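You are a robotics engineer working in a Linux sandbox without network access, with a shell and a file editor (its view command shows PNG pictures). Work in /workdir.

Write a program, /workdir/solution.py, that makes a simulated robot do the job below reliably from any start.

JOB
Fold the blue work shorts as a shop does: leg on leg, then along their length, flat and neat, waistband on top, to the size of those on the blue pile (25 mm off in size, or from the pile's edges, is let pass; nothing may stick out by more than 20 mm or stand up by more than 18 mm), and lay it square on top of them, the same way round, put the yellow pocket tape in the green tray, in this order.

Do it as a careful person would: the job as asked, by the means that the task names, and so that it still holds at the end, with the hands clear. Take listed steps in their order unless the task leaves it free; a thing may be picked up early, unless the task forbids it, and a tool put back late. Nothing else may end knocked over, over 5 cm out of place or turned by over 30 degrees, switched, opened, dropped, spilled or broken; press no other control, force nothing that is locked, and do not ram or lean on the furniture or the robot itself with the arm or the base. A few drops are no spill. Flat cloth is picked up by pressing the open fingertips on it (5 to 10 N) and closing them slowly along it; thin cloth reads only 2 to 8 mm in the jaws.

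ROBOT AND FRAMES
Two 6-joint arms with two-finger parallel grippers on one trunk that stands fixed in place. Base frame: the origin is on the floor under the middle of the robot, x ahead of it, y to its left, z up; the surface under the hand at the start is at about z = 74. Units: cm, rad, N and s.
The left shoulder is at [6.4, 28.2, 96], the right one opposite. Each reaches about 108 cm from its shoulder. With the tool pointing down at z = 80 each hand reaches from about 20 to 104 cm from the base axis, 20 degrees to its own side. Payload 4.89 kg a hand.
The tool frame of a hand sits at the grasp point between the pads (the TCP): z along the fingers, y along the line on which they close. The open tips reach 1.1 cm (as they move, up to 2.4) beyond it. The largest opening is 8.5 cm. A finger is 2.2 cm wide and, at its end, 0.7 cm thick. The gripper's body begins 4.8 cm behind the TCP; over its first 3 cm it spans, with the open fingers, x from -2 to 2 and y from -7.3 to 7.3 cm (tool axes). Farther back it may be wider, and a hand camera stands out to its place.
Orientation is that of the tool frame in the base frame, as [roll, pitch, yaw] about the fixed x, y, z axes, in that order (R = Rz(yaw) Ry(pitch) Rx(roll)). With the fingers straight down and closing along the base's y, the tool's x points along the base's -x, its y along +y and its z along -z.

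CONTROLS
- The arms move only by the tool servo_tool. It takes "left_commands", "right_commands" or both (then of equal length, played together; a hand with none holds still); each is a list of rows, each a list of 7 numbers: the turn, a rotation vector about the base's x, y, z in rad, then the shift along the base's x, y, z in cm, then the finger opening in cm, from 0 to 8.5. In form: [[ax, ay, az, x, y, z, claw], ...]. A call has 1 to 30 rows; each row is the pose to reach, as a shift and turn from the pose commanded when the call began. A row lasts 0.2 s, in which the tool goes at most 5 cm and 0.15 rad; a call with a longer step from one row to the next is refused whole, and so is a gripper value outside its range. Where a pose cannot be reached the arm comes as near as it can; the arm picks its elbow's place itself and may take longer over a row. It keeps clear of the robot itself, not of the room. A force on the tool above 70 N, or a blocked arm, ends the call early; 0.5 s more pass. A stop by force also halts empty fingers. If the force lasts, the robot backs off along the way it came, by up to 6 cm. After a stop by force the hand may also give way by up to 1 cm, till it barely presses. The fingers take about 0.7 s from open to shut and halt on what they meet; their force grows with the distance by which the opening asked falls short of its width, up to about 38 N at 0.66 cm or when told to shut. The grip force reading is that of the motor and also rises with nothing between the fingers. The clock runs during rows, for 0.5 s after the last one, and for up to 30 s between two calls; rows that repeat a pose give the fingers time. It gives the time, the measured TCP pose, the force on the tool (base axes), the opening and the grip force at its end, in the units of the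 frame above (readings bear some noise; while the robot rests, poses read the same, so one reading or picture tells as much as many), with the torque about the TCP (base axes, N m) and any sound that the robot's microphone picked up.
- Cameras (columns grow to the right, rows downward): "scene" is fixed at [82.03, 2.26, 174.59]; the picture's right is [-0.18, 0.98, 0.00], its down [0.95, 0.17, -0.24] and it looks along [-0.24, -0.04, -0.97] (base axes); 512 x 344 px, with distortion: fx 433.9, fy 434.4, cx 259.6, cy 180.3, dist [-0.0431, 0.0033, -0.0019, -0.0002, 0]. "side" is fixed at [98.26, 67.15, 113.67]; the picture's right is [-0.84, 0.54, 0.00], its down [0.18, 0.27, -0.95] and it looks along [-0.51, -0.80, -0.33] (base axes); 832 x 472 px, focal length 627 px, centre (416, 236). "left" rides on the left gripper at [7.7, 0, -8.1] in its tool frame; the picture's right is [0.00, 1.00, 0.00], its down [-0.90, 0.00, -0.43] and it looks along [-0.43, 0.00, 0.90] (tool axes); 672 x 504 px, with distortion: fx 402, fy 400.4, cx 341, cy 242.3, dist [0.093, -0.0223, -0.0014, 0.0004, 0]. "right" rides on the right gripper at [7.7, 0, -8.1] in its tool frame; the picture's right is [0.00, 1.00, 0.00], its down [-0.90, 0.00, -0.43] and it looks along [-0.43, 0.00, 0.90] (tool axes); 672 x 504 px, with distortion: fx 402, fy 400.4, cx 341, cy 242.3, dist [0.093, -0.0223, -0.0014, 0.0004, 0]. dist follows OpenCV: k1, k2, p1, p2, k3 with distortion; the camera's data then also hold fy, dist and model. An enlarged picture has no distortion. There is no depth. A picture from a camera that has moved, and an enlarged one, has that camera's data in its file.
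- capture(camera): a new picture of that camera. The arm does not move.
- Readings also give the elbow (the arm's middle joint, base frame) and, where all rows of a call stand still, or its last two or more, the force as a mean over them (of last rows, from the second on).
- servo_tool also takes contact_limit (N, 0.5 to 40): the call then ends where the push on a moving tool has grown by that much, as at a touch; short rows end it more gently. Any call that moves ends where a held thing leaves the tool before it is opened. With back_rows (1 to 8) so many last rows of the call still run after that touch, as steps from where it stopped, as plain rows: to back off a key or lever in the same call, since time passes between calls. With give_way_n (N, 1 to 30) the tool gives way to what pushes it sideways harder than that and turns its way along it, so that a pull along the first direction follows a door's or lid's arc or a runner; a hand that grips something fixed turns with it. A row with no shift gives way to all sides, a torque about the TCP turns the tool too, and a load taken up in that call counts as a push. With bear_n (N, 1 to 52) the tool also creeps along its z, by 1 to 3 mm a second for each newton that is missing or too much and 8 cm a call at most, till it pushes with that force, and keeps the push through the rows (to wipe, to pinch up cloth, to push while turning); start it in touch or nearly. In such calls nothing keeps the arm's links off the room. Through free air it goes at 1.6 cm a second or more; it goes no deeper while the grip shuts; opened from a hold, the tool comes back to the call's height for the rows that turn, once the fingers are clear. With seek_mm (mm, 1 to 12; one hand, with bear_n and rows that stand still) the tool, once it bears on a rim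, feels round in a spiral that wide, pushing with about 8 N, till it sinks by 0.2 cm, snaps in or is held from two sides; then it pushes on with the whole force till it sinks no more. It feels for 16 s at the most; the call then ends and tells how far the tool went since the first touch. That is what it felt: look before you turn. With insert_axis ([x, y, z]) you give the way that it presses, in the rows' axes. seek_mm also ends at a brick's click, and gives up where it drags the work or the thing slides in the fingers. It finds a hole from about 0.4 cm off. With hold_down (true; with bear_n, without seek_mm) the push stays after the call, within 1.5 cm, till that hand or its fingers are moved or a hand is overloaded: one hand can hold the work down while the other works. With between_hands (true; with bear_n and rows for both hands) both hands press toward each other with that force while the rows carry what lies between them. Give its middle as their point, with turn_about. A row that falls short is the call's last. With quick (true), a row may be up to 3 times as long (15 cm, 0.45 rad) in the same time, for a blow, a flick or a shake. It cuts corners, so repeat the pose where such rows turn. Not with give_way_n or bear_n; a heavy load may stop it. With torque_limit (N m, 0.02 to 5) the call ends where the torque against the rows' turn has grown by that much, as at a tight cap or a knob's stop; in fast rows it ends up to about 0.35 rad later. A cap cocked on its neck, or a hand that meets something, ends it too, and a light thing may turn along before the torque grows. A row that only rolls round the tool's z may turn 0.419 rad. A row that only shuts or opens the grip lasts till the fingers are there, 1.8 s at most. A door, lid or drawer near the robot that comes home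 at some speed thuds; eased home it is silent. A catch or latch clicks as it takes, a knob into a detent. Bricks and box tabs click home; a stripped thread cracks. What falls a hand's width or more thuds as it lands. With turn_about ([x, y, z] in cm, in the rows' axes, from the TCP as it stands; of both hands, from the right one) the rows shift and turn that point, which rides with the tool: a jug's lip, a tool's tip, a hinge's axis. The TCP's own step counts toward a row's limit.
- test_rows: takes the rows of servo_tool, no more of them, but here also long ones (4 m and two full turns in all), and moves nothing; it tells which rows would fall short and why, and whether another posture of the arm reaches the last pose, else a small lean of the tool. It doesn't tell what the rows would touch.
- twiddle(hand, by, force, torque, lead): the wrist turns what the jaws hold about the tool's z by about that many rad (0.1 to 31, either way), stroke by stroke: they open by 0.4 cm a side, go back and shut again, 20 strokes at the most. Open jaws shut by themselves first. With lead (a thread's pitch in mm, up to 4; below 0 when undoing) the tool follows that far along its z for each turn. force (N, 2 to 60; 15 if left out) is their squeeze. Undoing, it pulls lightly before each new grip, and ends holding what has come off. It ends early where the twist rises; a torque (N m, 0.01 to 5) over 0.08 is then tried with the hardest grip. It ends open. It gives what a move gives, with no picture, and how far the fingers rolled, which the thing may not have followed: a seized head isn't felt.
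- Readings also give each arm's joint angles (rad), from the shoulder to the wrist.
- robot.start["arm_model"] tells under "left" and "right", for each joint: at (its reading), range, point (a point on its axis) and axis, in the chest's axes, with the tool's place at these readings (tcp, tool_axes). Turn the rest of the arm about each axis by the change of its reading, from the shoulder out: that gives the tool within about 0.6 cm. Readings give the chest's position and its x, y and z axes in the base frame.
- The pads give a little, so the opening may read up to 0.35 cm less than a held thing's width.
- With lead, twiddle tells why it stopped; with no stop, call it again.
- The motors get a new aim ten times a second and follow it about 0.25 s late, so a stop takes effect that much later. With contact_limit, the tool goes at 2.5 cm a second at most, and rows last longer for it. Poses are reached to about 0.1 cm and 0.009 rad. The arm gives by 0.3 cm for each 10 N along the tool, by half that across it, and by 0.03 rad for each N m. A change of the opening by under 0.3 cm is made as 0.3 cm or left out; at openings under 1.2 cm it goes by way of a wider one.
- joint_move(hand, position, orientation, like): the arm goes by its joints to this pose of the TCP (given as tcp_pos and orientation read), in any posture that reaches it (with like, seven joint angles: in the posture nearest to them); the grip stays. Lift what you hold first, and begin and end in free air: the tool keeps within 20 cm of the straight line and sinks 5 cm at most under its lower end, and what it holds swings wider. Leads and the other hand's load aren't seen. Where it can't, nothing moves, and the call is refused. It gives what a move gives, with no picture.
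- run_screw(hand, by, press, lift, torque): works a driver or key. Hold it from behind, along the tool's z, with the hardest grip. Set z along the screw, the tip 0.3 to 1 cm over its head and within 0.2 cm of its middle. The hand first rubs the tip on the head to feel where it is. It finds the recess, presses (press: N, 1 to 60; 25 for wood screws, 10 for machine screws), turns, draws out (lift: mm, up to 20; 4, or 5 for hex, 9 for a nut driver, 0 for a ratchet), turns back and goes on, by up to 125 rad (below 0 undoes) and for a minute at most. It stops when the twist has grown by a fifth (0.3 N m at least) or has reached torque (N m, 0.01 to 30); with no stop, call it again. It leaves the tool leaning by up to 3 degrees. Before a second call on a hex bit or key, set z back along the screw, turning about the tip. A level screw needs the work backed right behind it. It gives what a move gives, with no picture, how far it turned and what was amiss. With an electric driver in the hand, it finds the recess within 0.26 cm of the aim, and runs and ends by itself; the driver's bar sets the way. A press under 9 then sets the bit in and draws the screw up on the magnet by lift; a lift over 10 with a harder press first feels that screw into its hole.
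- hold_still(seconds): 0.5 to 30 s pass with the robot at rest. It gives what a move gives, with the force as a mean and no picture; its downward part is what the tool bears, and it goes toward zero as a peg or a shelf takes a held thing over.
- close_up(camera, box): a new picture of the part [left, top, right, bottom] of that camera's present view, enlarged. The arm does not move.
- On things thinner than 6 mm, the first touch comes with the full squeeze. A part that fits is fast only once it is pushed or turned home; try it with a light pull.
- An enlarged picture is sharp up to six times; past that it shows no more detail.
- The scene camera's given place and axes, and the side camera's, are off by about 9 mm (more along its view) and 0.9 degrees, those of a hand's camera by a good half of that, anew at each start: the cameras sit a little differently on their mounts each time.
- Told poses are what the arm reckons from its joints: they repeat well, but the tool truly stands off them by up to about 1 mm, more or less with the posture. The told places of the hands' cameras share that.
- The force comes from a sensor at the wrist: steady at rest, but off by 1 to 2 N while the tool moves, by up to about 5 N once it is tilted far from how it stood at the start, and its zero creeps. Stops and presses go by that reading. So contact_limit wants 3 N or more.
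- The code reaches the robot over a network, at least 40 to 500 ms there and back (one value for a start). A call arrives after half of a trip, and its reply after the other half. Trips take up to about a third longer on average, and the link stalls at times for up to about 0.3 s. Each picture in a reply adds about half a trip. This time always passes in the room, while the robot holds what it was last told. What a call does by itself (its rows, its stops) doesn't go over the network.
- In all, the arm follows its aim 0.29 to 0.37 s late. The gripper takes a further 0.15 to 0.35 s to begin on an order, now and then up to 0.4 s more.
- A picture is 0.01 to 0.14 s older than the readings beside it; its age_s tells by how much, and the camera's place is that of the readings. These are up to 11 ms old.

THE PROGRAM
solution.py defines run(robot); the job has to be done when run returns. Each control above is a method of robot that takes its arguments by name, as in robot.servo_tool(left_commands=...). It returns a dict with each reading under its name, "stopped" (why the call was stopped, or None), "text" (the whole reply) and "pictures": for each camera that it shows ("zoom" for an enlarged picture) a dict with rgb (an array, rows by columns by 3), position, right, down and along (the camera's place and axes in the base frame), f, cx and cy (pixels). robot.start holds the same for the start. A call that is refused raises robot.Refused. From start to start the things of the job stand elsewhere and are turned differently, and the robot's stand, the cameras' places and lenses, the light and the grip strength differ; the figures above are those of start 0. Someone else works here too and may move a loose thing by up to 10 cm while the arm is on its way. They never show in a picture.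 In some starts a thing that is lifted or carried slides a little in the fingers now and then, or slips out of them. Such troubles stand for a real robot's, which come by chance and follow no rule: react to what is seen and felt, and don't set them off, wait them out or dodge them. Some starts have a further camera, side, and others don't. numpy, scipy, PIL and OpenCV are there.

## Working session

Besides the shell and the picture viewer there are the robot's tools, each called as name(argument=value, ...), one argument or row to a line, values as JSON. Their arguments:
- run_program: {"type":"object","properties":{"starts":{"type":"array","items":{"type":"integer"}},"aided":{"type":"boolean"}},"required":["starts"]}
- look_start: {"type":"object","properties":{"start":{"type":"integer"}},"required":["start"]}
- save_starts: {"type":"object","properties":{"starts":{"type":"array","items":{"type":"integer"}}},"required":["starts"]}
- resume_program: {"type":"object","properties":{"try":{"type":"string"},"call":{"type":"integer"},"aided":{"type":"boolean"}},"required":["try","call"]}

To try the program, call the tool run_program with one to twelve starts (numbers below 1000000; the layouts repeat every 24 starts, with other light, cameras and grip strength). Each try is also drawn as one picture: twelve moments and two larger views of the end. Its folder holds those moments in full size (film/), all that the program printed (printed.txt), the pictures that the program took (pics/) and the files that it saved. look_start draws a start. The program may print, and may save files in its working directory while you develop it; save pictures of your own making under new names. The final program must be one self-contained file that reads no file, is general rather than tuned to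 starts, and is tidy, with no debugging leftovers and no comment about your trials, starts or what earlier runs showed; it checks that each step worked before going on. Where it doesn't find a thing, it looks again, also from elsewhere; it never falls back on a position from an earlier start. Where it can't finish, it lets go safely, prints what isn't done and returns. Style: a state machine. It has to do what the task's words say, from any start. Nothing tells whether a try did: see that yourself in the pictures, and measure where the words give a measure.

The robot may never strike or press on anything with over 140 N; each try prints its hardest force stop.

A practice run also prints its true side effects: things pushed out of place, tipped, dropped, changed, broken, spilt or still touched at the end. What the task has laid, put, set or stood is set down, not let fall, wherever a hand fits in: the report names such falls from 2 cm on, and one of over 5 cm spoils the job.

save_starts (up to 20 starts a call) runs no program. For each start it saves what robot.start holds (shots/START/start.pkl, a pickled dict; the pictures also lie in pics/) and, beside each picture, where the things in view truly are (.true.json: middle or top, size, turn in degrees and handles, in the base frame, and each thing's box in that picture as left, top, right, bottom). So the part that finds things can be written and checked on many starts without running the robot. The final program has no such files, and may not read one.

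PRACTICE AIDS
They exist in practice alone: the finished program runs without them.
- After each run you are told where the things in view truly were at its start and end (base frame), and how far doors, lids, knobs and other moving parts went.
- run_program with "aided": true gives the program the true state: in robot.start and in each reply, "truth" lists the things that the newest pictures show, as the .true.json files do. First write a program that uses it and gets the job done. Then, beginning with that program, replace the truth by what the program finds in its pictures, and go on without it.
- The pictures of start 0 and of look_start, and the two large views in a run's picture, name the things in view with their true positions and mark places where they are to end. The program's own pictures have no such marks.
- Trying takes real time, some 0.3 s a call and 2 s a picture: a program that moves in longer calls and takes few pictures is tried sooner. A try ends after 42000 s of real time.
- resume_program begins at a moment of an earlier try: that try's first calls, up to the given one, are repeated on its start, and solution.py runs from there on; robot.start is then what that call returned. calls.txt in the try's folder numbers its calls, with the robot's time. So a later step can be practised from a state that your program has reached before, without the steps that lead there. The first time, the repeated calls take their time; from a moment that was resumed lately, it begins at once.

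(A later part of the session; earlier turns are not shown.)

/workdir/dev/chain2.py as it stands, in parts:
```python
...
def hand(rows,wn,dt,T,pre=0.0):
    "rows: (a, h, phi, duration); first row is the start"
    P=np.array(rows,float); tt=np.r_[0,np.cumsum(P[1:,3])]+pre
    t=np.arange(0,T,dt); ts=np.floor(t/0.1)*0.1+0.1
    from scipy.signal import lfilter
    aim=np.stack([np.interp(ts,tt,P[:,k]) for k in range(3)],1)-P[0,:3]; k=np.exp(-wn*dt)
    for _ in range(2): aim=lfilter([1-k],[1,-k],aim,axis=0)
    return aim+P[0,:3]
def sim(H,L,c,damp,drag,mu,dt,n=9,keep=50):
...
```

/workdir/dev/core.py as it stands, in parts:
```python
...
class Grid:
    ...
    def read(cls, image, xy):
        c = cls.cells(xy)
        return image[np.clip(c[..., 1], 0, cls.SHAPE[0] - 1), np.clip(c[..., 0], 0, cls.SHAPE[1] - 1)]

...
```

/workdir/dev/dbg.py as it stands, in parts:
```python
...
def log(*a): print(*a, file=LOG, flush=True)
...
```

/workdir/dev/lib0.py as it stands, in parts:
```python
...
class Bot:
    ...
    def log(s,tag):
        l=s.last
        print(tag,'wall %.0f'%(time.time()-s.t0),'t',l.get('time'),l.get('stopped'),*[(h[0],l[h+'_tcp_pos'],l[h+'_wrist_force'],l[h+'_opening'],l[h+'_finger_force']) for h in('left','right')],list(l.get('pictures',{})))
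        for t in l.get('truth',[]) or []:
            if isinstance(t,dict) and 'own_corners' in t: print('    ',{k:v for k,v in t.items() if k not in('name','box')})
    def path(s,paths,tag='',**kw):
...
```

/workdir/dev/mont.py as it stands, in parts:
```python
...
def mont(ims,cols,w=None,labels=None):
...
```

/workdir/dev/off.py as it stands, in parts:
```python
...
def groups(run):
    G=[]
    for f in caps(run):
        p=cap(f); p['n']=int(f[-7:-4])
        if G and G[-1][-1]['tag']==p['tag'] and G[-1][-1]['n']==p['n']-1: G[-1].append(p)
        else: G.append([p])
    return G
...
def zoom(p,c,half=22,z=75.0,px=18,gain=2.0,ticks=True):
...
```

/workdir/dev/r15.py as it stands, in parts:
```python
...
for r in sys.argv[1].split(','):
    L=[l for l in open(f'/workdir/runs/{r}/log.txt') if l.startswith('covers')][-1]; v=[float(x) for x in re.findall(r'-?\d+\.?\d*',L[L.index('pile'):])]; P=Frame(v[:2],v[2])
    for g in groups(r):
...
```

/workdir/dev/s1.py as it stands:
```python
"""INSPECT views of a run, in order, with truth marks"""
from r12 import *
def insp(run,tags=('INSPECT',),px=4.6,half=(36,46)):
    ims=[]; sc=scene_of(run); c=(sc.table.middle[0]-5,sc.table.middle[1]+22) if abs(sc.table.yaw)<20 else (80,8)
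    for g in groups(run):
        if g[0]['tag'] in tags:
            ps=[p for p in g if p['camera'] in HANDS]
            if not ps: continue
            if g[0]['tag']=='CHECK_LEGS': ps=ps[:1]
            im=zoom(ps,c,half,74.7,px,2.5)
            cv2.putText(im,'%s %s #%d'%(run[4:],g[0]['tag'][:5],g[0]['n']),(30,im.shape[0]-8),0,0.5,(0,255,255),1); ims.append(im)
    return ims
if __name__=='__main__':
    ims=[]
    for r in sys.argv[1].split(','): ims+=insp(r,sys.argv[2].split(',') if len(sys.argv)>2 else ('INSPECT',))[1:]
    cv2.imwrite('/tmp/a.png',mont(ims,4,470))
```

View /tmp/a.png

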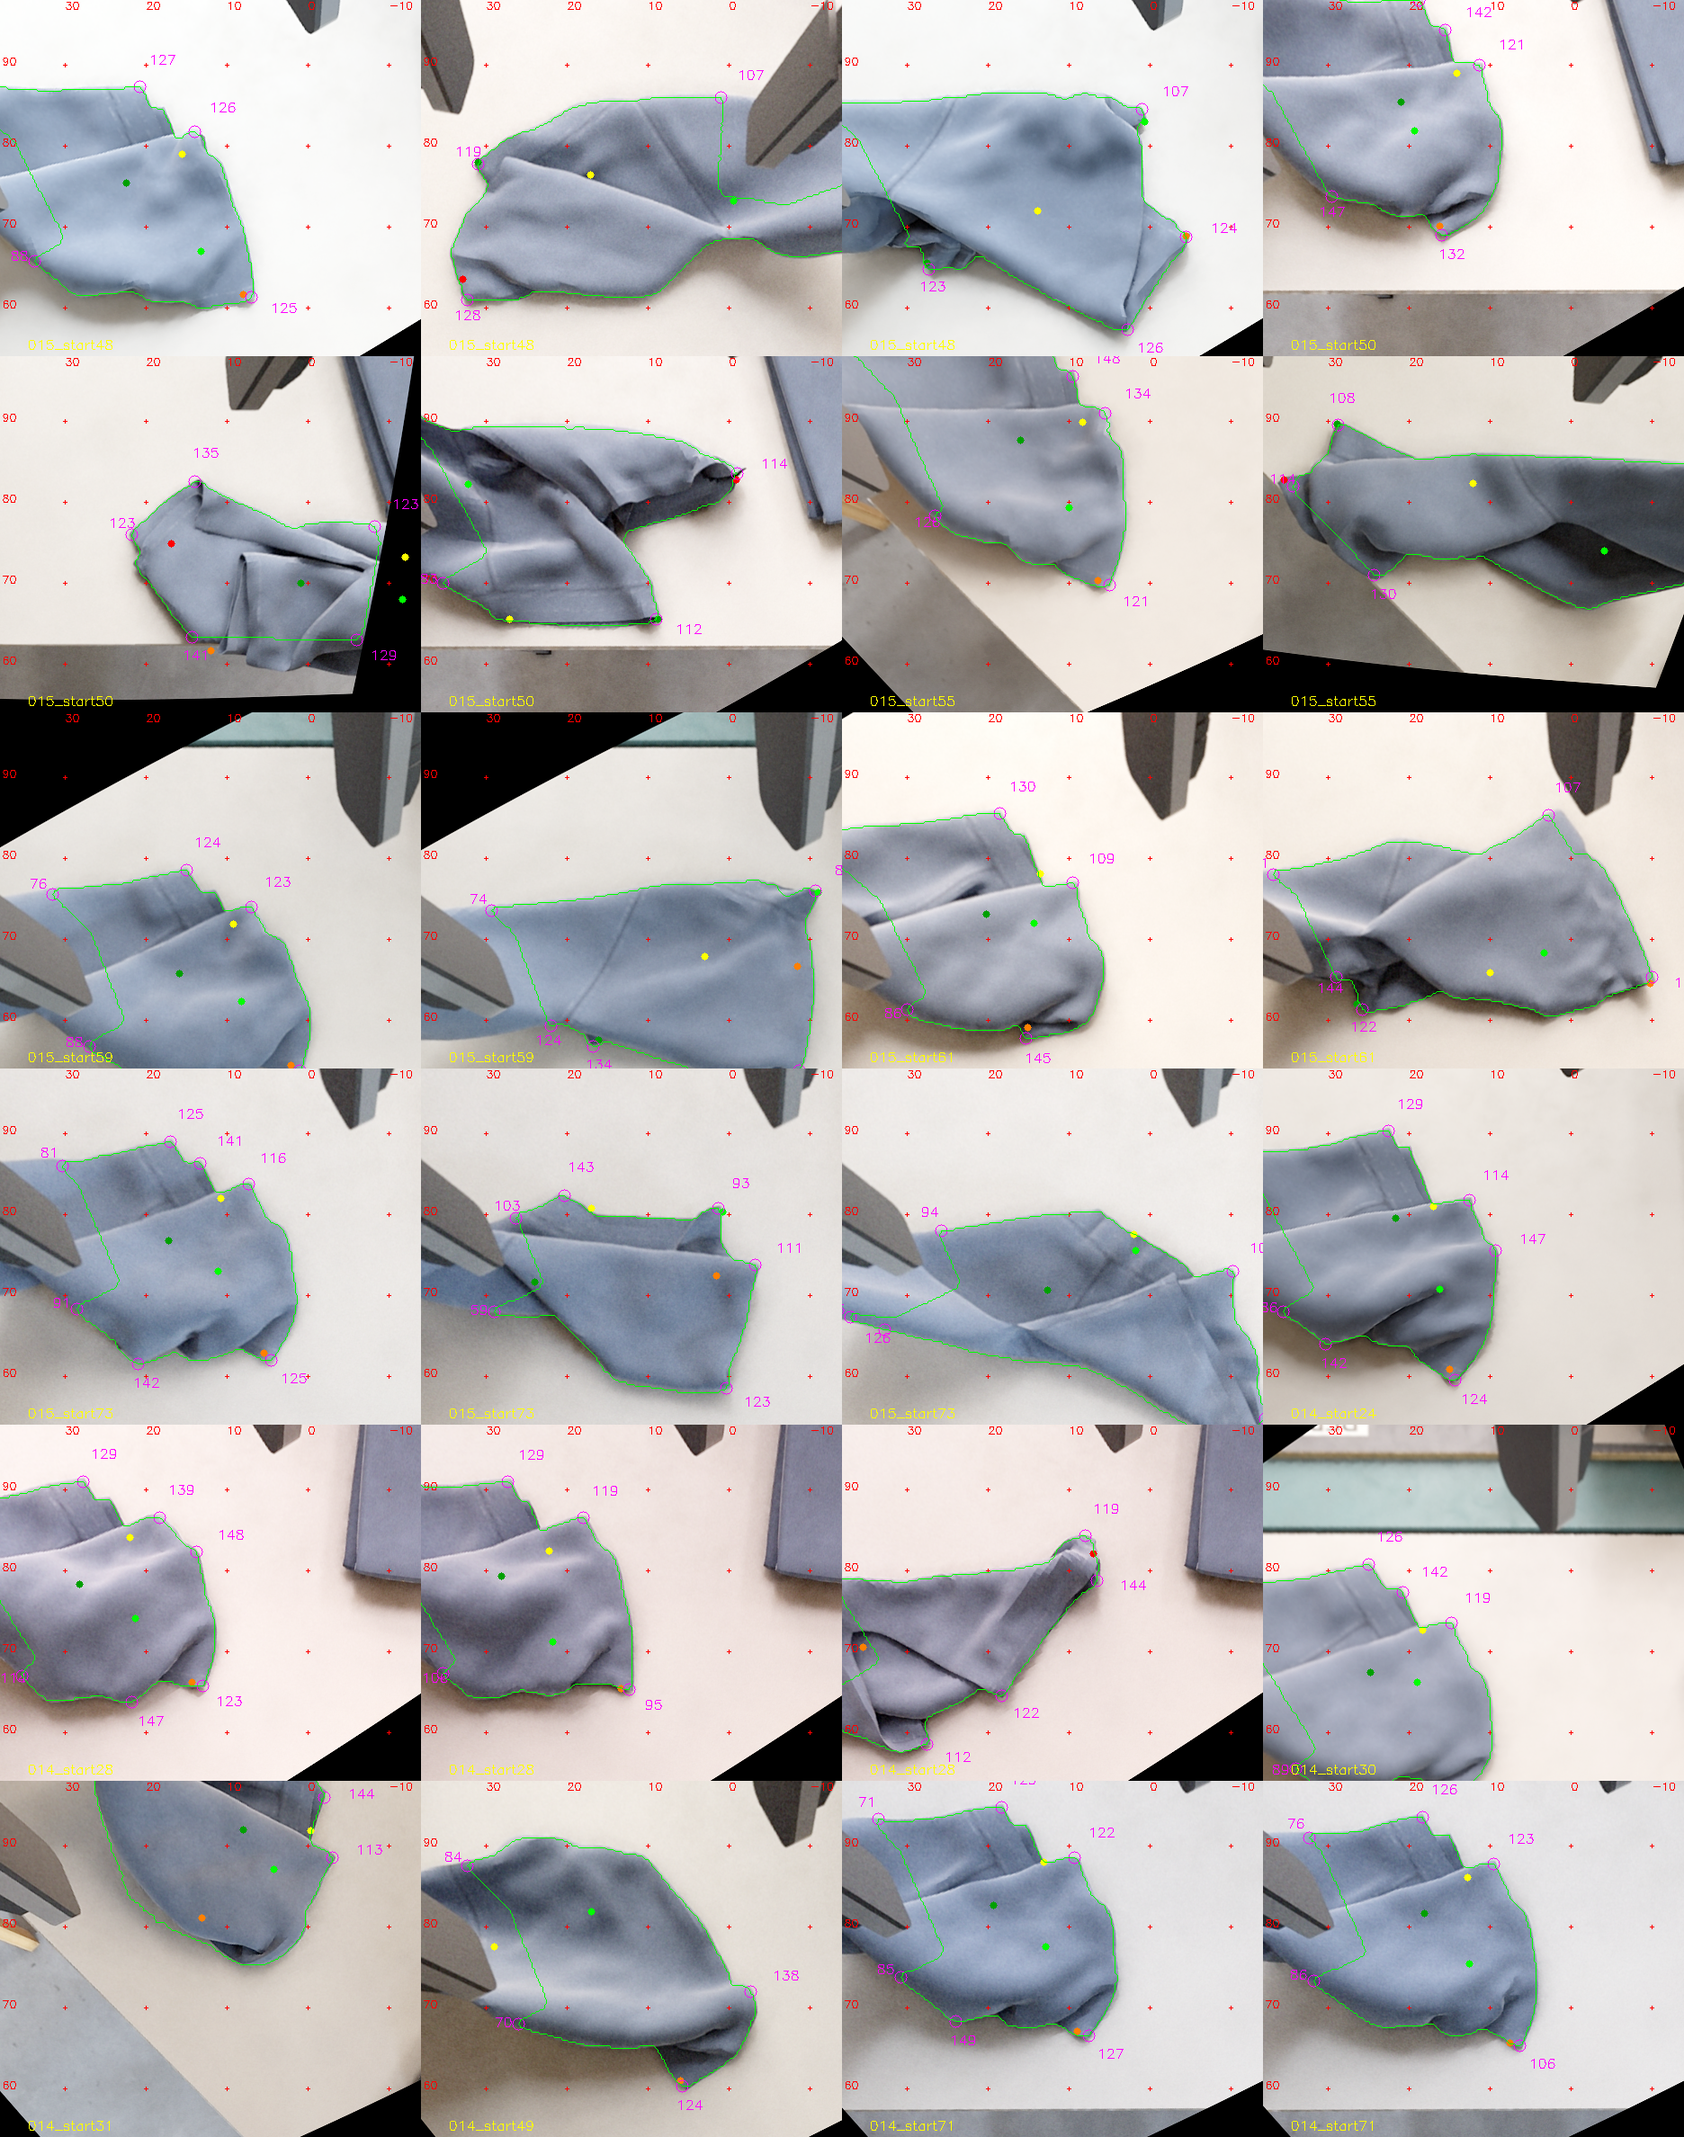

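```bash
cd /workdir/dev; cat chain3.py; echo -------; cat chain2.py | head -80; echo ------; cat c2.py | head -60
```

```text
from chain2 import *
import sys,cv2
M=[dict(wn=wn,c=c,damp=d,drag=dr,mu=mu,L=L,open=o) for wn,c,d,dr,mu,L,o in ((7,3.5,.3,0,.7,26,10),(7,4.5,1,0.005,.5,26,30),(12,3.5,.6,0,.7,26,10),(7,4,1,0.005,1.0,24,0),(9,4,.5,0,.7,18,-50))]
AF=-11.0
def rows(p,n):
    r=[(min(a,0),max(h,2),70,.2) for a,h in p.reshape(-1,2)]; last=np.array(r[-1]); 
    return r+[tuple(last+(np.array([AF,1.3,70,.2])-last)*s) for s in (1/3,2/3,1)]
def evaluate(Ps,n):
    R=[rows(p,n) for p in Ps]; H,X=batch([dict(m,rows=r) for r in R for m in M],0.2*len(R[0])+0.6,0.0025)
    end=X[:,-1,-1,0].reshape(len(Ps),-1); L=np.array([m['L'] for m in M]); peak=np.where(X[:,:,-1,1]<0.3,X[:,:,-1,0],-50).max(1).reshape(len(Ps),-1)
    early=np.where(X[:,:,-1,1]<0.8,np.maximum(-X[:,:,-1,0],0),0).max(1).reshape(len(Ps),-1)
    R=np.array(R); st=np.diff(R[:,:,:2],axis=1); over=np.maximum(np.linalg.norm(st,axis=2)-13,0).sum(1)
    far=np.maximum(R[:,1:,0],R[:,:-1,0]); over+=np.maximum(abs(st[:,:,0])-(7.5-0.35*far),0).sum(1)+np.maximum(R[:,:,1]-36,0).sum(1)
    short=AF+L-end
    return -short.mean(1)-0.7*short.max(1)+0.5*np.minimum(peak-(AF+L),4).min(1)-2*over-0.3*early.max(1),short,peak
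if __name__=='__main__':
    n=int(sys.argv[1]); rng=np.random.default_rng(0)
    init={4:[(-16,27),(-8,27),(0,24),(0,14),(-4,8)],6:[(0,28),(-7,28),(-16,28),(-8,27),(0,24),(0,14),(-4,8)]}[n]
    mu=np.ravel(init).astype(float); sd=np.full(len(mu),3.0)
    for it in range(16):
        Ps=mu+sd*rng.standard_normal((160,len(mu))); s,short,peak=evaluate(Ps,n); k=np.argsort(-np.nan_to_num(s,nan=-999))[:20]
        mu=Ps[k].mean(0); sd=0.6*Ps[k].std(0)+0.4*sd+0.02
    s,short,peak=evaluate(np.array([mu,np.ravel(init)]),n); print(np.round(np.array(rows(mu,n))[:,:2],1).tolist(),s.round(1),short.round(1),peak.round(1),sep='\n')
-------
"""batched 2-D flap with a clamped root on a lagging hand"""
import numpy as np
def hand(rows,wn,dt,T,pre=0.0):
    "rows: (a, h, phi, duration); first row is the start"
    P=np.array(rows,float); tt=np.r_[0,np.cumsum(P[1:,3])]+pre
    t=np.arange(0,T,dt); ts=np.floor(t/0.1)*0.1+0.1
    from scipy.signal import lfilter
    aim=np.stack([np.interp(ts,tt,P[:,k]) for k in range(3)],1)-P[0,:3]; k=np.exp(-wn*dt)
    for _ in range(2): aim=lfilter([1-k],[1,-k],aim,axis=0)
    return aim+P[0,:3]
def sim(H,L,c,damp,drag,mu,dt,n=9,keep=50):
    "H: (N,T,3); angle coordinates"
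    N,T,_=H.shape; l=(L/n)[:,None]*np.ones(n); EI=981*c**3
    tri=np.tril(np.ones((n,n)))  # node i = sum_{j<=i} l e_j
    m=np.ones(n); m[-1]=0.5; S=(m[:,None,None]*tri[:,:,None]*tri[:,None,:]).sum(0); W=tri.T@m
    th=np.zeros((N,n)); om=np.zeros((N,n)); acc=np.zeros_like(H); acc[:,1:-1]=np.diff(H,2,axis=1)/dt**2; vel=np.gradient(H,dt,axis=1)
    D=np.eye(n)-np.eye(n,k=-1); K=D.T@D; K[0,0]+=1.0; kb=(EI/l[:,0]**4)[:,None,None]*K; out=[]; anchor=np.zeros((N,n))
    for k in range(-int(0.8/dt),T):
        q=max(k,0); s,co=np.sin(th),np.cos(th); d=th[:,:,None]-th[:,None,:]
        x=H[:,q,0,None]+np.cumsum(l*s,1); z=H[:,q,1,None]-np.cumsum(l*co,1)
        vx=vel[:,q,0,None]+np.cumsum(l*co*om,1); vz=vel[:,q,1,None]+np.cumsum(l*s*om,1)
        vn=vx*co+vz*s; dn=drag[:,None]*abs(vn)*vn; dm=damp[:,None] if k>=0 else 14.0
        fx=-acc[:,q,0,None]-dm*vx-dn*co; fz=-981-acc[:,q,1,None]-dm*vz-dn*s
        nrm=np.maximum(np.where(z<0,-z*2e4-np.minimum(vz,5)*120,0),0); ft=np.clip(-(x-anchor)*1e4-vx*60,-mu[:,None]*nrm,mu[:,None]*nrm)
        anchor=np.where(abs(ft)<mu[:,None]*nrm,anchor,x+ft/1e4); fx=fx+ft; fz=fz+nrm
        Q=(co*((fx*m)@tri)+s*((fz*m)@tri))/l-np.einsum('nij,nj->ni',S*np.sin(d),om**2)-np.einsum('nij,nj->ni',kb,th+0.012*om)
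        Q[:,0]+=2*EI/l[:,0]**4*np.radians(H[:,q,2])
        om=om+dt*np.linalg.solve(S*np.cos(d)+dt*(0.012+dt)*kb,Q[...,None])[...,0]; th=th+dt*om
        if k>=0 and k%keep==0: out.append(np.stack([x,z],-1))
    return np.stack(out,1)
def batch(trials,T,dt=0.002):
    H=np.array([hand(t['rows'],t['wn'],dt,T) for t in trials]); H[...,2]+=np.array([t['open'] for t in trials])[:,None]
    g=lambda k:np.array([t[k] for t in trials],float)
    return H[:,::50],sim(H,g('L'),g('c'),g('damp'),g('drag'),g('mu'),dt)
def old(stride,dip):
    return [(-2*stride,29.5,70,0),(-stride,29.5,70,.2),(0,29.5,70,.2+max(stride-8,0)*0.04),(0,29.5-dip,70,.2),(0,20,70,.2)]
if __name__=='__main__':
    import itertools
    V=((12,.3),(12,3.5),(12,7),(8,2),(14,2)); obs=np.array([0.8,2.8,6,7,-0.5])
    P=[dict(wn=wn,c=c,damp=d,drag=dr,mu=0.7,L=26,open=o) for wn,c,d,dr,o in itertools.product((7,10,14,20),(3.5,4.5,5.5),(0.3,1.0,2.0),(0,0.01),(10,40))]
    H,X=batch([dict(p,rows=old(*v)) for p in P for v in V],2.0)
    E=X[:,-1,-1,0].reshape(len(P),-1); st=(X[:,0,-1,0]-H[:,0,0]).reshape(len(P),-1)[:,0]
    for k in np.argsort(abs(E-obs).mean(1))[:14]: print(P[k],E[k].round(1),st[k].round(1),abs(E[k]-obs).mean().round(2))
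------
from off import *
import core
class R: start=S0
B=Body(R)
AX=np.array([[0,1,0],unit([-.9,0,-.43]),unit([-.43,0,.9])]).T
def cam(pose): return pose.pos+pose.rot@Body.CAMERA, pose.rot@AX
def hit(pose,q,x):
    e,C=cam(pose); ray=C@Rotation.from_rotvec(np.radians(x[3:])).as_matrix()@C.T@(q-e); e=e+C@x[:3]; return (e+ray*(q[2]-e[2])/ray[2])[:2]
def J(pose,q): return np.array([(hit(pose,q,1e-3*d)-q[:2])/1e-3 for d in np.eye(6)]).T
def vis(pose,q):
    e,C=cam(pose); d=C.T@(q-e); return abs(d[0]/d[2])<.7 and -.5<d[1]/d[2]<.5
Body.SIGHT=21
for hand,L in (('left',at((68,35),76.6)),('right',at((56,-35),75.2))):
  arm=B.arm[hand]; az=arm.azimuth(L)
  sv=[Pose(np.array([x,27*arm.side,z]),tool(0,t)) for x,z,t in ((46,128,-12),(58,134,18))]
  for name,looks in (('none',[]),('2 close',[(-70,28),(70,28)]),('close+far',[(-60,52),(60,28)]),('3',[(0,56),(-70,28),(70,28)]),('3b',[(-70,50),(70,50),(70,26)]),('2 mid',[(-70,40),(70,40)]),('2 mid45',[(-45,40),(45,40)])):
    poses=[p for p in sv if vis(p,L)]+[B.viewpoint(hand,L[:2],d,az+y) for y,d in looks]
    A=np.vstack([np.c_[J(p,L),-np.eye(2)] for p in poses])/0.1; H=A.T@A+np.diag([1/.4**2]*6+[1e-6]*2); S=np.linalg.inv(H)[:6,:6]
    out=[]
    for c,d in (((80,15*arm.side),55),((80,15*arm.side),42)):
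        p=B.viewpoint(hand,np.array(c,float),d,0.0)
        for o in ((0,0),(15,-15*arm.side),(-15,-15*arm.side)):
            j=J(p,at(np.add(c,o),74.5)); out.append(np.sqrt(np.diag(j@S@j.T)))
    np.set_printoptions(precision=2); print(hand,name,len(poses),*out)
```

```bash
cd /workdir/dev; python3 s1.py 015_start48,015_start50,015_start55,015_start59,015_start61,015_start73 INSPECT,CHECK_LEGS; python3 -c "
import cv2; im=cv2.imread('/tmp/a.png'); print(im.shape)"
```

```text
(6239, 1880, 3)
```

View /tmp/a.png

```text
read_image /tmp/a.png failed: ret.returncode=1, ret.stderr=b'convert: the picture is 1880x6239 pixels; each side may be at most 4096\n'
```

```bash
cd /workdir/dev; cat > s9.py <<'E'
"""first n INSPECT views after a spread for several runs"""
from s1 import *
ims=[]; n=int(sys.argv[2])
for r in sys.argv[1].split(','):
    v=insp(r,px=3.4)[1:n+1]; ims+=v+[np.zeros_like(v[0])]*(n-len(v))
cv2.imwrite('/tmp/a.png',mont(ims,6,313))
E
python3 s9.py 015_start48,015_start50,015_start55,015_start59,015_start61,015_start73,014_start24,014_start28,014_start30,014_start31,014_start49,014_start71 3
```

```text
(no output)
```

View /tmp/a.png

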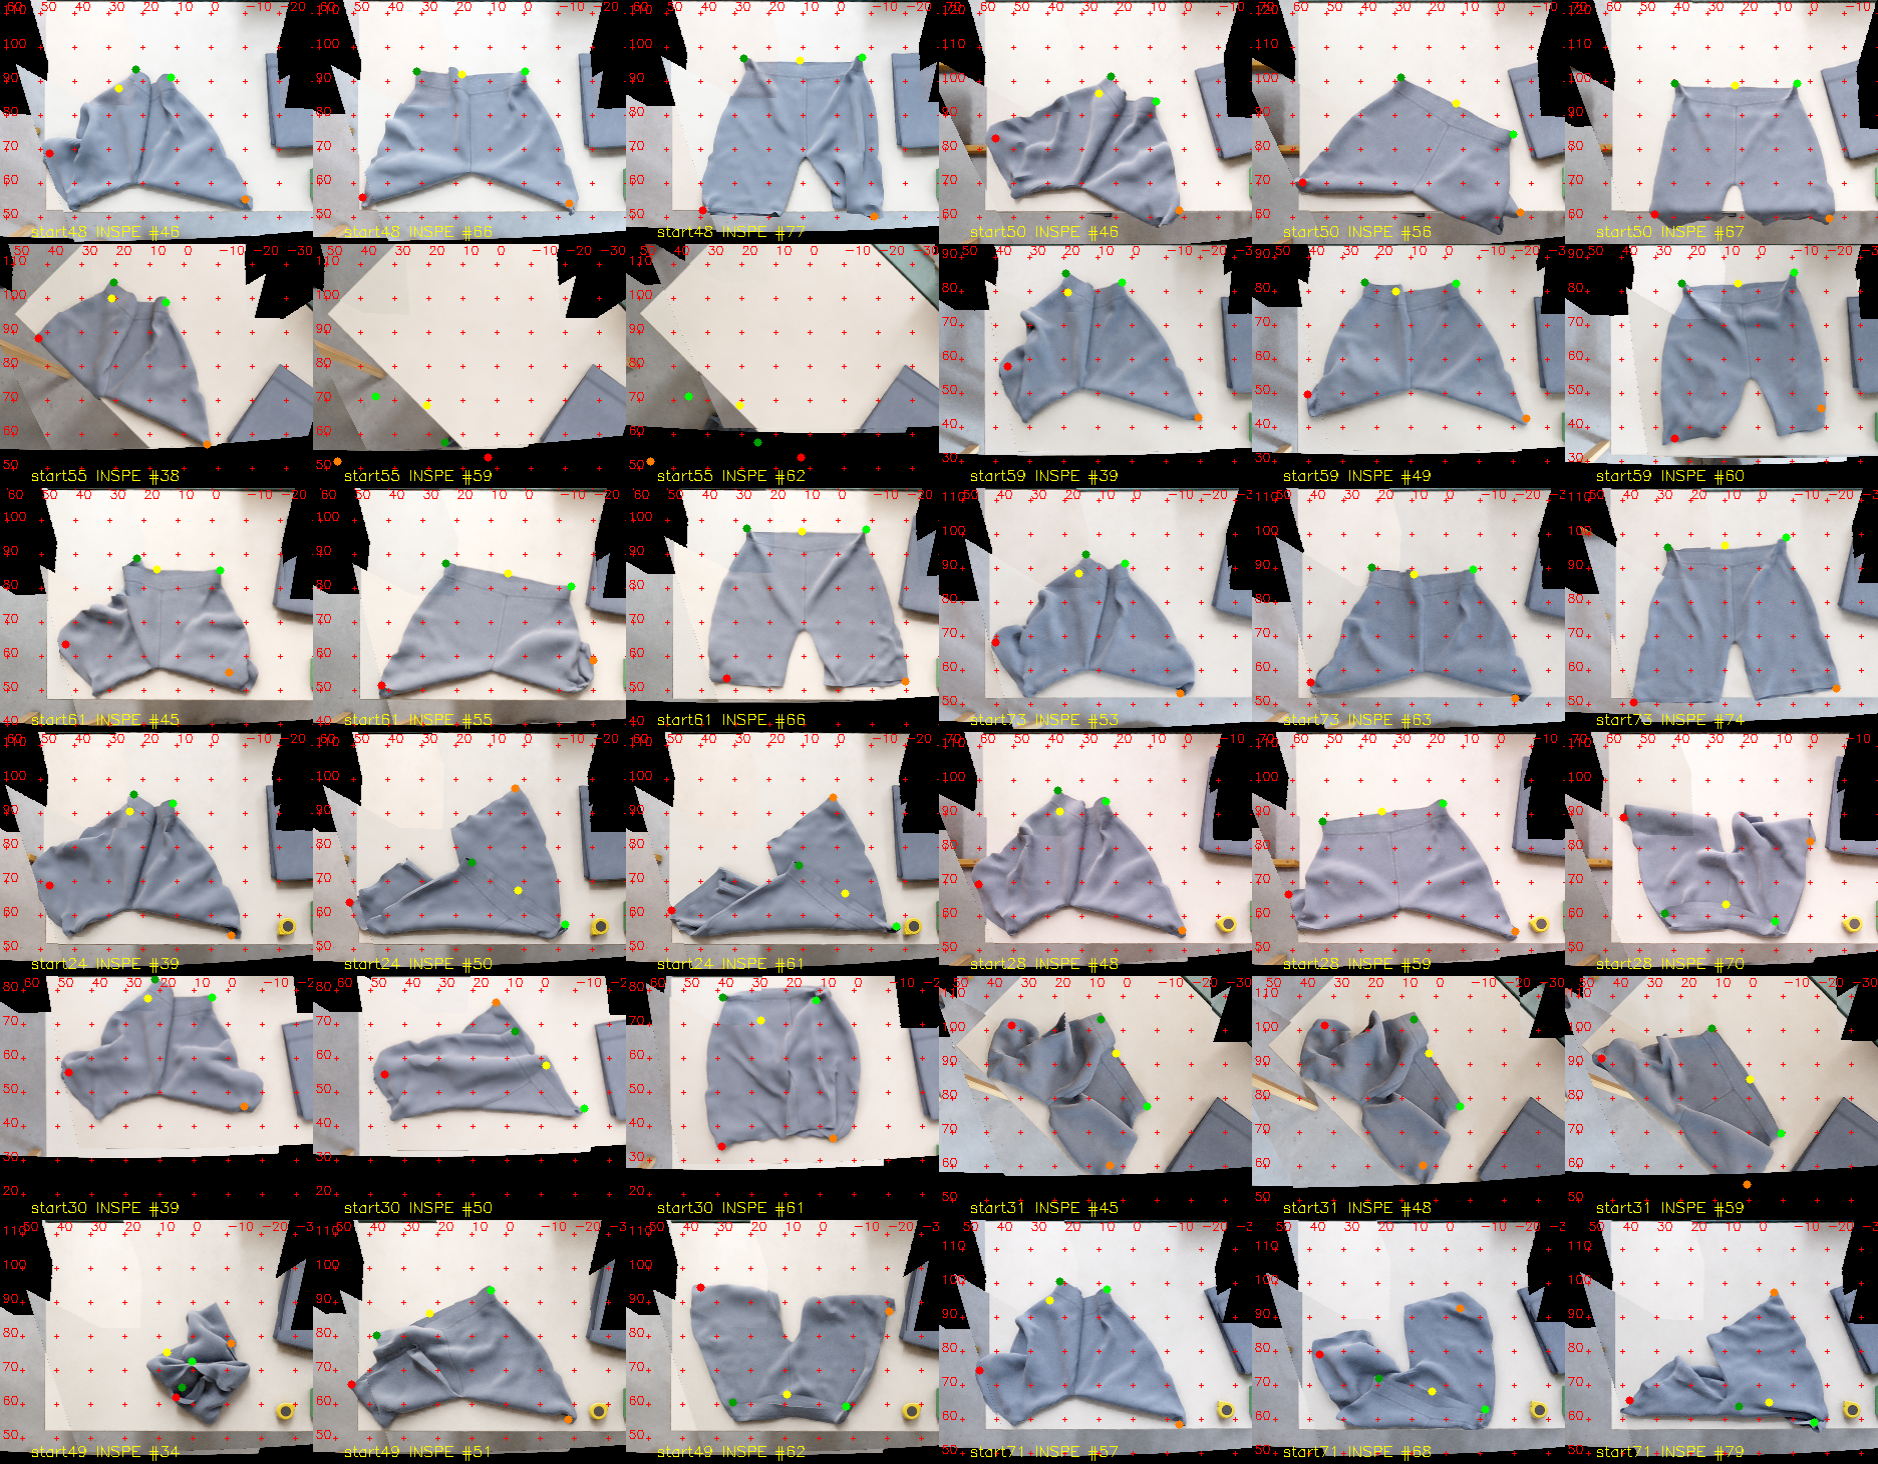

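```bash
cd /workdir/dev; cat > s10.py <<'E'
from r12 import *
ims=[]
for r in sys.argv[1].split(','):
    g=[g for g in groups(r) if g[0]['tag']=='INSPECT'][0]
    t=[t for t in g[0]['truth'] if 'own_corners' in t][0]; print(r,t['own_corners'],t['neck'],t['top_z'])
    L=open(f'/workdir/runs/{r}/log.txt').read(); i=L.index('== LIFT_HEAP'); print(L[i:i+700])
    for p in g[:2]:
        ims.append(zoom([p],t['centre'][:2],19,75.5,16,2.5))
cv2.imwrite('/tmp/a.png',mont(ims,3,608))
E
python3 s10.py 016_start72,016_start40,016_start79
```

```text
016_start72 [[87.8, 11.4, 74.1], [93.0, -5.5, 74.1], [86.3, 4.2, 76.1], [89.0, 5.9, 76.8]] [89.2, 11.3, 76.4] 82.0
== LIFT_HEAP
  #32 rows 8 wall 217 t 47.4  L [73.8  3.  76.7] F[-0.2  0.1  1.2] o4.49
       own [[87.8, 11.4, 74.1], [93.0, -5.5, 74.1], [86.3, 4.2, 76.1], [89.0, 5.9, 76.8]] neck [89.2, 11.3, 76.4] top 82.0 open 0.21
  #33 rows 13 wall 284 t 50.8  L [74.   3.  76.8] F[ 1.6 -0.5  7.1] o0.62
       own [[87.4, 11.3, 74.1], [93.0, -5.5, 74.1], [86.3, 4.2, 76.1], [88.8, 6.0, 76.8]] neck [88.9, 11.3, 76.5] top 81.9 open 0.2
  #34 rows 2 wall 323 t 52.6  L [73.7  3.1 80.3] F[ 0.6  0.  -0.9] o0.51
       own [[86.8, 11.2, 74.1], [93.0, -5.5, 74.1], [86.0, 4.2, 76.0], [88.4, 5.9, 76.8]] neck [88.3, 11.3, 76.4] top 81.9 open 0.2
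== TAKE_TAIL
  #35 rows 30 wall 441 t 59.5  L [ 70.9  33.  101. ] F[ 0
016_start40 [[78.2, 7.9, 74.1], [76.1, -9.6, 74.1], [74.0, 2.0, 76.1], [77.1, 2.5, 76.8]] [79.4, 7.2, 76.4] 82.0
== LIFT_HEAP
  #42 rows 8 wall 247 t 56.8  L [61.9  6.  76.7] F[-0.4 -0.8  0.2] o4.53
       own [[78.2, 7.9, 74.1], [76.1, -9.6, 74.1], [74.0, 2.0, 76.1], [77.1, 2.5, 76.8]] neck [79.4, 7.2, 76.4] top 82.0 open 0.21
  #43 rows 13 wall 310 t 60.1  L [62.1  5.9 76.9] F[-1.2  1.5  8.6] o0.84
       own [[78.0, 8.0, 74.1], [76.1, -9.6, 74.1], [73.9, 2.0, 76.1], [77.0, 2.5, 76.8]] neck [79.2, 7.4, 76.5] top 81.9 open 0.2
  #44 rows 2 wall 335 t 61.2  L [61.8  6.  80.2] F[-0.5  0.  -0.2] o0.60
       own [[77.3, 8.2, 74.1], [76.1, -9.6, 74.1], [73.6, 2.0, 76.0], [76.6, 2.7, 76.8]] neck [78.6, 7.6, 76.4] top 81.9 open 0.2
== TAKE_TAIL
  #45 rows 30 wall 468 t 68.0  L [ 71.1  27.  101. ] F[-0.8  0.
016_start79 [[90.3, 5.8, 74.1], [82.4, -10.0, 74.1], [84.3, 1.7, 76.1], [87.4, 1.0, 76.8]] [91.3, 4.7, 76.4] 82.0
== LIFT_HEAP
  #24 rows 8 wall 174 t 34.0  L [74.3  9.2 76.7] F[0.4 0.  1.3] o4.51
       own [[90.3, 5.8, 74.1], [82.4, -10.0, 74.1], [84.3, 1.7, 76.1], [87.4, 1.0, 76.8]] neck [91.3, 4.7, 76.4] top 82.0 open 0.21
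  #25 rows 13 wall 249 t 37.3  L [74.5  9.2 76.9] F[0.1 0.1 7.6] o0.59
       own [[90.1, 6.0, 74.1], [82.4, -10.0, 74.1], [84.2, 1.7, 76.1], [87.3, 1.2, 76.8]] neck [91.1, 4.9, 76.5] top 81.9 open 0.2
  #26 rows 2 wall 288 t 39.1  L [74.2  9.4 80.2] F[ 1.1  0.1 -0.6] o0.53
       own [[89.4, 6.4, 74.1], [82.4, -10.0, 74.1], [84.0, 1.8, 76.1], [86.9, 1.4, 76.8]] neck [90.5, 5.4, 76.4] top 81.9 open 0.2
== TAKE_TAIL
  #27 rows 30 wall 412 t 45.9  L [100.1  25.5 100.8] F[-0.5  0.1 -
```

View /tmp/a.png

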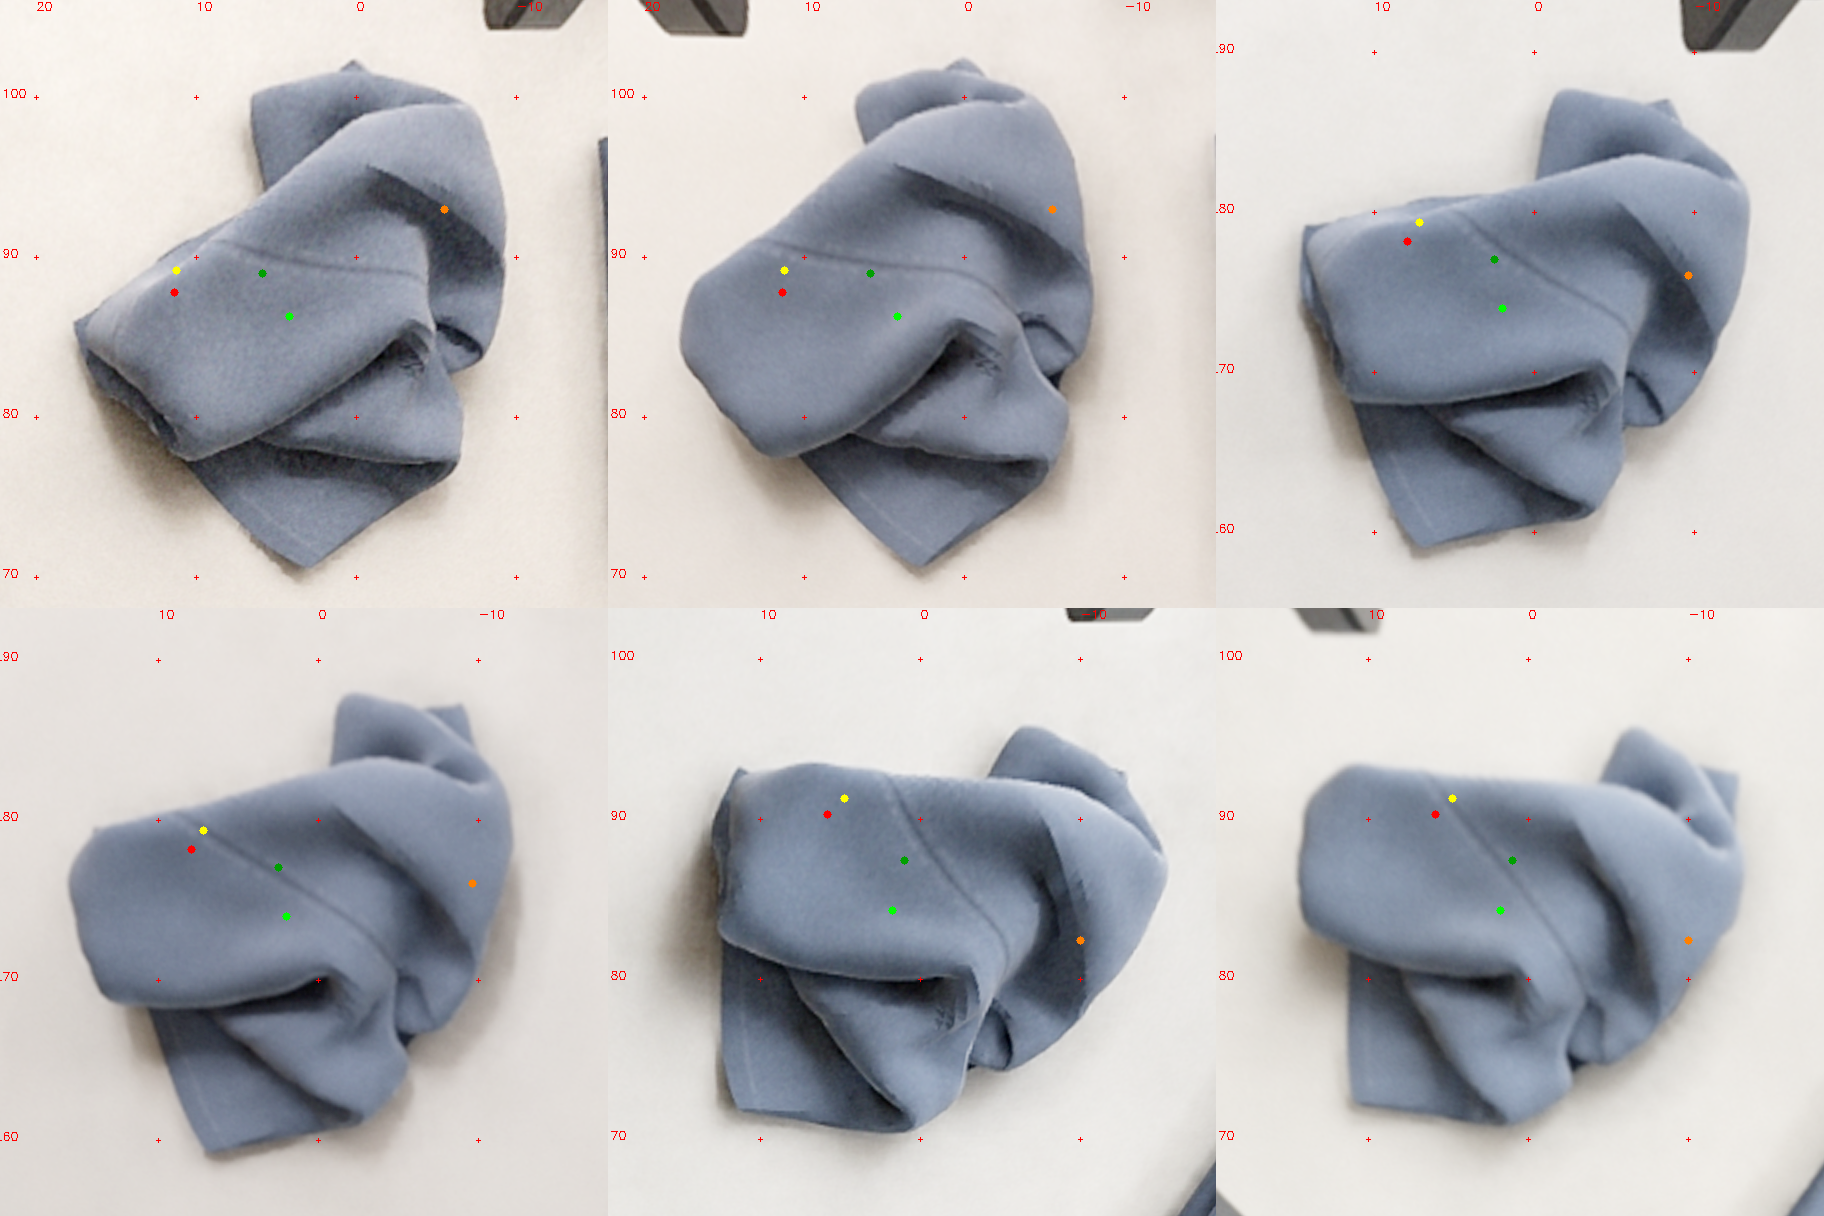

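```bash
cd /workdir/dev; cat > chain4.py <<'E'
"""sheet hanging from two corners, with a curled end: which spread paths lay it out?"""
import numpy as np, itertools
src=open('chain2.py').read().split("def batch")[0]
src=src.replace("def sim(H,L,c,damp,drag,mu,dt,n=9,keep=50):","def sim(H,L,c,damp,drag,mu,dt,curl,n=11,keep=20):")
src=src.replace("Q[:,0]+=2*EI/l[:,0]**4*np.radians(H[:,q,2])","Q[:,0]+=2*EI/l[:,0]**4*np.radians(H[:,q,2]); tq=EI/l[:,0]**4*np.radians(curl); Q[:,-1]+=tq; Q[:,-4]-=tq")
exec(src)
def run(paths,M,T=5.0,dt=0.0025):
    tr=[dict(m,rows=[(a,h,r,.2) for a,h,r in p]) for p in paths for m in M]
    H=np.array([hand(t['rows'],t['wn'],dt,T) for t in tr]); g=lambda k:np.array([t[k] for t in tr],float)
    X=sim(H,g('L'),g('c'),g('damp'),g('drag'),g('mu'),dt,g('curl'))
    return H[:,::20].reshape(len(paths),len(M),-1,3),X.reshape(len(paths),len(M),*X.shape[1:])
def line(a,b,n): return [tuple(v) for v in np.linspace(a,b,n+1)[1:]]
END=[(1.5,2,0),(0,1.2,0)]
def e13(F,h=42): return [(F-22,h,25)]+line((F-22,h,25),(F,h,25),3)+line((F,h,25),(3,3.1,0),11)+END
def e14(F,h=47): return [(F-24,h,25)]+line((F-24,h,25),(F,h,25),4)+line((F,h,25),(F-16,h-14,17),4)+line((F-16,h-14,17),(3,3.1,0),8)+END
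def fling(F,h=47,fwd=27,back=12,drop=((-2,-8),(-6,-17)),n=7):
    p=[(F-fwd+back,h,25)]; p+=line(p[-1],(F-fwd,h,25),3) if back else []; p+=line(p[-1],(F,h,25),3)
    p+=[(F+a,h+d,25) for a,d in drop]; return p+line(p[-1],(3,3.1,0),n)+END
def report(names,paths,M):
    H,X=run(paths,M); L=np.array([m['L'] for m in M])
    for name,h,x in zip(names,H,X):
        touch=np.argmax(x[:,:,-1,1]<0.2,1); k=np.arange(len(M)); xt=x[k,touch]; ang=np.degrees(np.arctan2(xt[:,-1,0]-xt[:,-3,0],xt[:,-3,1]-xt[:,-1,1]))
        short=L-x[:,-1,-1,0]; out=[]
        for l in sorted(set(L)):
            s=L==l; out.append('L%d ang %3.0f/%3.0f land %2.0f/%2.0f short %4.1f/%4.1f'%(l,ang[s].min(),np.median(ang[s]),xt[s,-1,0].min(),xt[s,-1,0].max(),np.median(short[s]),short[s].max()))
        print('%-22s'%name,' | '.join(out),'far %.0f'%x[:,:,-1,0].max())
M=[dict(wn=wn,c=c,damp=d,drag=dr,mu=0.7,L=L,curl=cu) for L in (35,42,44) for (wn,c,d,dr),cu in itertools.product(((7,3.5,.3,0),(7,4.5,1,.005),(12,3.5,.6,0),(9,4,2,.005)),(0,-45))]
if __name__=='__main__':
    P={'e13 42':e13(48),'e13 47':e13(48,47),'e14':e14(48),'fling':fling(44),'fling noback':fling(44,back=0),'fling F38':fling(38),'fling soft':fling(44,drop=((-3,-5),(-7,-11)),n=8),
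       'fling hard':fling(44,drop=((0,-10),(-2,-21))),'fling late':fling(44,drop=((0,-3),(-2,-12),(-6,-20)),n=6)}
    report(list(P),list(P.values()),M)
E
time python3 chain4.py
```

```text
e13 42                 L35 ang -54/-16 land 25/45 short  1.8/13.9 | L42 ang -31/ -8 land 25/48 short  0.2/ 8.2 | L44 ang -38/-38 land 20/21 short  8.3/ 8.7 far 59
e13 47                 L35 ang -68/-32 land 20/36 short 10.3/14.1 | L42 ang -16/ 19 land 47/53 short  0.2/ 0.2 | L44 ang  -5/ 18 land 52/57 short  0.2/ 0.2 far 61
e14                    L35 ang -57/-26 land 25/33 short  7.4/ 9.7 | L42 ang -26/ 13 land 42/50 short  0.2/ 8.5 | L44 ang  -9/ 20 land 49/54 short  0.2/ 0.2 far 57
fling                  L35 ang -36/ 46 land 40/51 short  0.3/ 0.5 | L42 ang -29/ 23 land 47/63 short  0.2/ 8.2 | L44 ang -28/  4 land 41/66 short  0.2/ 8.7 far 66
fling noback           L35 ang -35/ 32 land 41/51 short  0.3/ 0.3 | L42 ang -35/ -1 land 45/59 short  0.2/ 8.5 | L44 ang -31/ -8 land 41/52 short  8.3/ 8.7 far 60
fling F38              L35 ang -36/ 46 land 34/45 short  0.3/ 6.4 | L42 ang -29/ 23 land 41/57 short  0.2/ 8.5 | L44 ang -28/  4 land 35/60 short  0.2/16.3 far 60
fling soft             L35 ang -58/-41 land 13/39 short 13.4/20.7 | L42 ang   2/ 32 land 49/56 short  0.2/ 1.4 | L44 ang -13/ 36 land 48/60 short  0.2/ 8.5 far 65
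fling hard             L35 ang -19/ 28 land 49/58 short  0.3/ 0.3 | L42 ang -38/ -4 land 44/63 short  4.1/ 8.5 | L44 ang -43/ -2 land 39/57 short  8.3/ 8.7 far 67
fling late             L35 ang -50/  1 land 34/49 short  0.3/ 7.8 | L42 ang -11/ 32 land 52/62 short  0.2/ 8.2 | L44 ang -27/ 18 land 49/65 short  0.2/ 8.7 far 67
real	0m11.866s
user	0m11.124s
sys	0m0.381s
```

```bash
cd /workdir/dev; cat > chain5.py <<'E'
from chain4 import *
import sys
F=float(sys.argv[1]); seed=int(sys.argv[2])
M=[dict(wn=wn,c=c,damp=d,drag=dr,mu=0.7,L=L,curl=-40) for L in (36,40,44) for (wn,c,d,dr) in ((7,3.5,.3,0),(7,4.5,1,.005),(11,3.5,.6,0),(9,4,2.5,.005))]
def path(p):
    h=min(p[0],51); back,fwd=np.clip(p[1],0,18),np.clip(p[2],10,28.5); out=[(F-fwd+back,h,25)]; out+=line(out[-1],(F-fwd,h,25),3); out+=line(out[-1],(F,h,25),3)
    for da,dh in p[3:].reshape(-1,2): out.append((out[-1][0]+np.clip(da,-9,0),max(out[-1][1]+np.clip(dh,-11,3),6),25))
    return out+line(out[-1],(3,3.1,0),5)+END
def score(Ps):
    H,X=run([path(p) for p in Ps],M,T=4.3,dt=0.003); L=np.array([m['L'] for m in M])
    touch=np.argmax(X[...,-1,1]<0.2,2); i,j=np.indices(touch.shape); xt=X[i,j,touch]
    ang=np.degrees(np.arctan2(xt[...,-1,0]-xt[...,-3,0],xt[...,-3,1]-xt[...,-1,1])); short=L-X[:,:,-1,-1,0]
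    after=np.arange(X.shape[2])>touch[...,None]; tuck=np.where(after,X[...,0].max(-1)-X[...,-1,0],0).max(-1)
    s=np.minimum(ang,35).mean(1)/10+np.sort(ang,1)[:,:3].mean(1)/10-short.mean(1)-0.3*short.max(1)-0.5*tuck.mean(1)-0.3*tuck.max(1)+0.2*np.minimum(xt[...,-1,0]-L,4).min(1)
    return np.nan_to_num(s,nan=-99),ang,short,tuck
rng=np.random.default_rng(seed); mu=np.array([48,12,27,-2,-5,-4,-8,-6,-7,-6,-5.]); sd=np.array([2,4,2]+[2.5]*8,float)
for it in range(11):
    Ps=mu+sd*rng.standard_normal((70,len(mu))); s=score(Ps)[0]; k=np.argsort(-s)[:10]; mu=Ps[k].mean(0); sd=0.6*Ps[k].std(0)+0.4*sd+0.02
s,ang,short,tuck=score(mu[None]); np.set_printoptions(precision=1,suppress=True,linewidth=200)
print(F,np.round(np.array(path(mu))[:,:2],1).tolist(),s,ang,short,tuck,sep='\n')
E
(OMP_NUM_THREADS=1 timeout 550 python3 chain5.py 44 0 > /tmp/c5a.txt 2>&1 &) ; time OMP_NUM_THREADS=1 timeout 550 python3 chain5.py 38 1; sleep 5; cat /tmp/c5a.txt
```

```text
38.0
[[26.7, 50.5], [21.0, 50.5], [15.2, 50.5], [9.5, 50.5], [19.0, 50.5], [28.5, 50.5], [38.0, 50.5], [38.0, 45.4], [29.0, 34.4], [27.8, 23.4], [18.8, 13.1], [15.6, 11.1], [12.5, 9.1], [9.3, 7.1], [6.2, 5.1], [3.0, 3.1], [1.5, 2.0], [0.0, 1.2]]
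[-4.5]
[[ 91.   -8.3  86.9  -0.5  32.9   9.   84.3   4.9  58.2   6.   45.1 -12.7]]
[[0.8 0.3 0.9 0.3 0.2 0.2 0.2 0.2 0.2 0.2 0.2 8.4]]
[[0.  0.  0.  0.4 0.  0.  0.  1.  0.  0.9 0.  4.5]]
44.0
[[33.4, 51.0], [27.4, 51.0], [21.5, 51.0], [15.5, 51.0], [25.0, 51.0], [34.5, 51.0], [44.0, 51.0], [35.0, 43.5], [29.5, 32.5], [29.0, 21.5], [21.2, 18.3], [17.6, 15.2], [13.9, 12.2], [10.3, 9.2], [6.6, 6.1], [3.0, 3.1], [1.5, 2.0], [0.0, 1.2]]
[0.2]
[[ 46.3 -18.3  51.6  25.4  89.4  28.9  61.1  26.1  90.9  27.5  84.1   7.5]]
[[2.1 0.3 1.3 0.3 0.2 0.2 0.2 0.2 0.2 0.2 0.2 0.2]]
[[0.  5.1 0.  0.  0.  0.  0.  0.  0.  0.  0.  2.5]]
real	4m40.522s
user	4m19.361s
sys	0m1.791s
```

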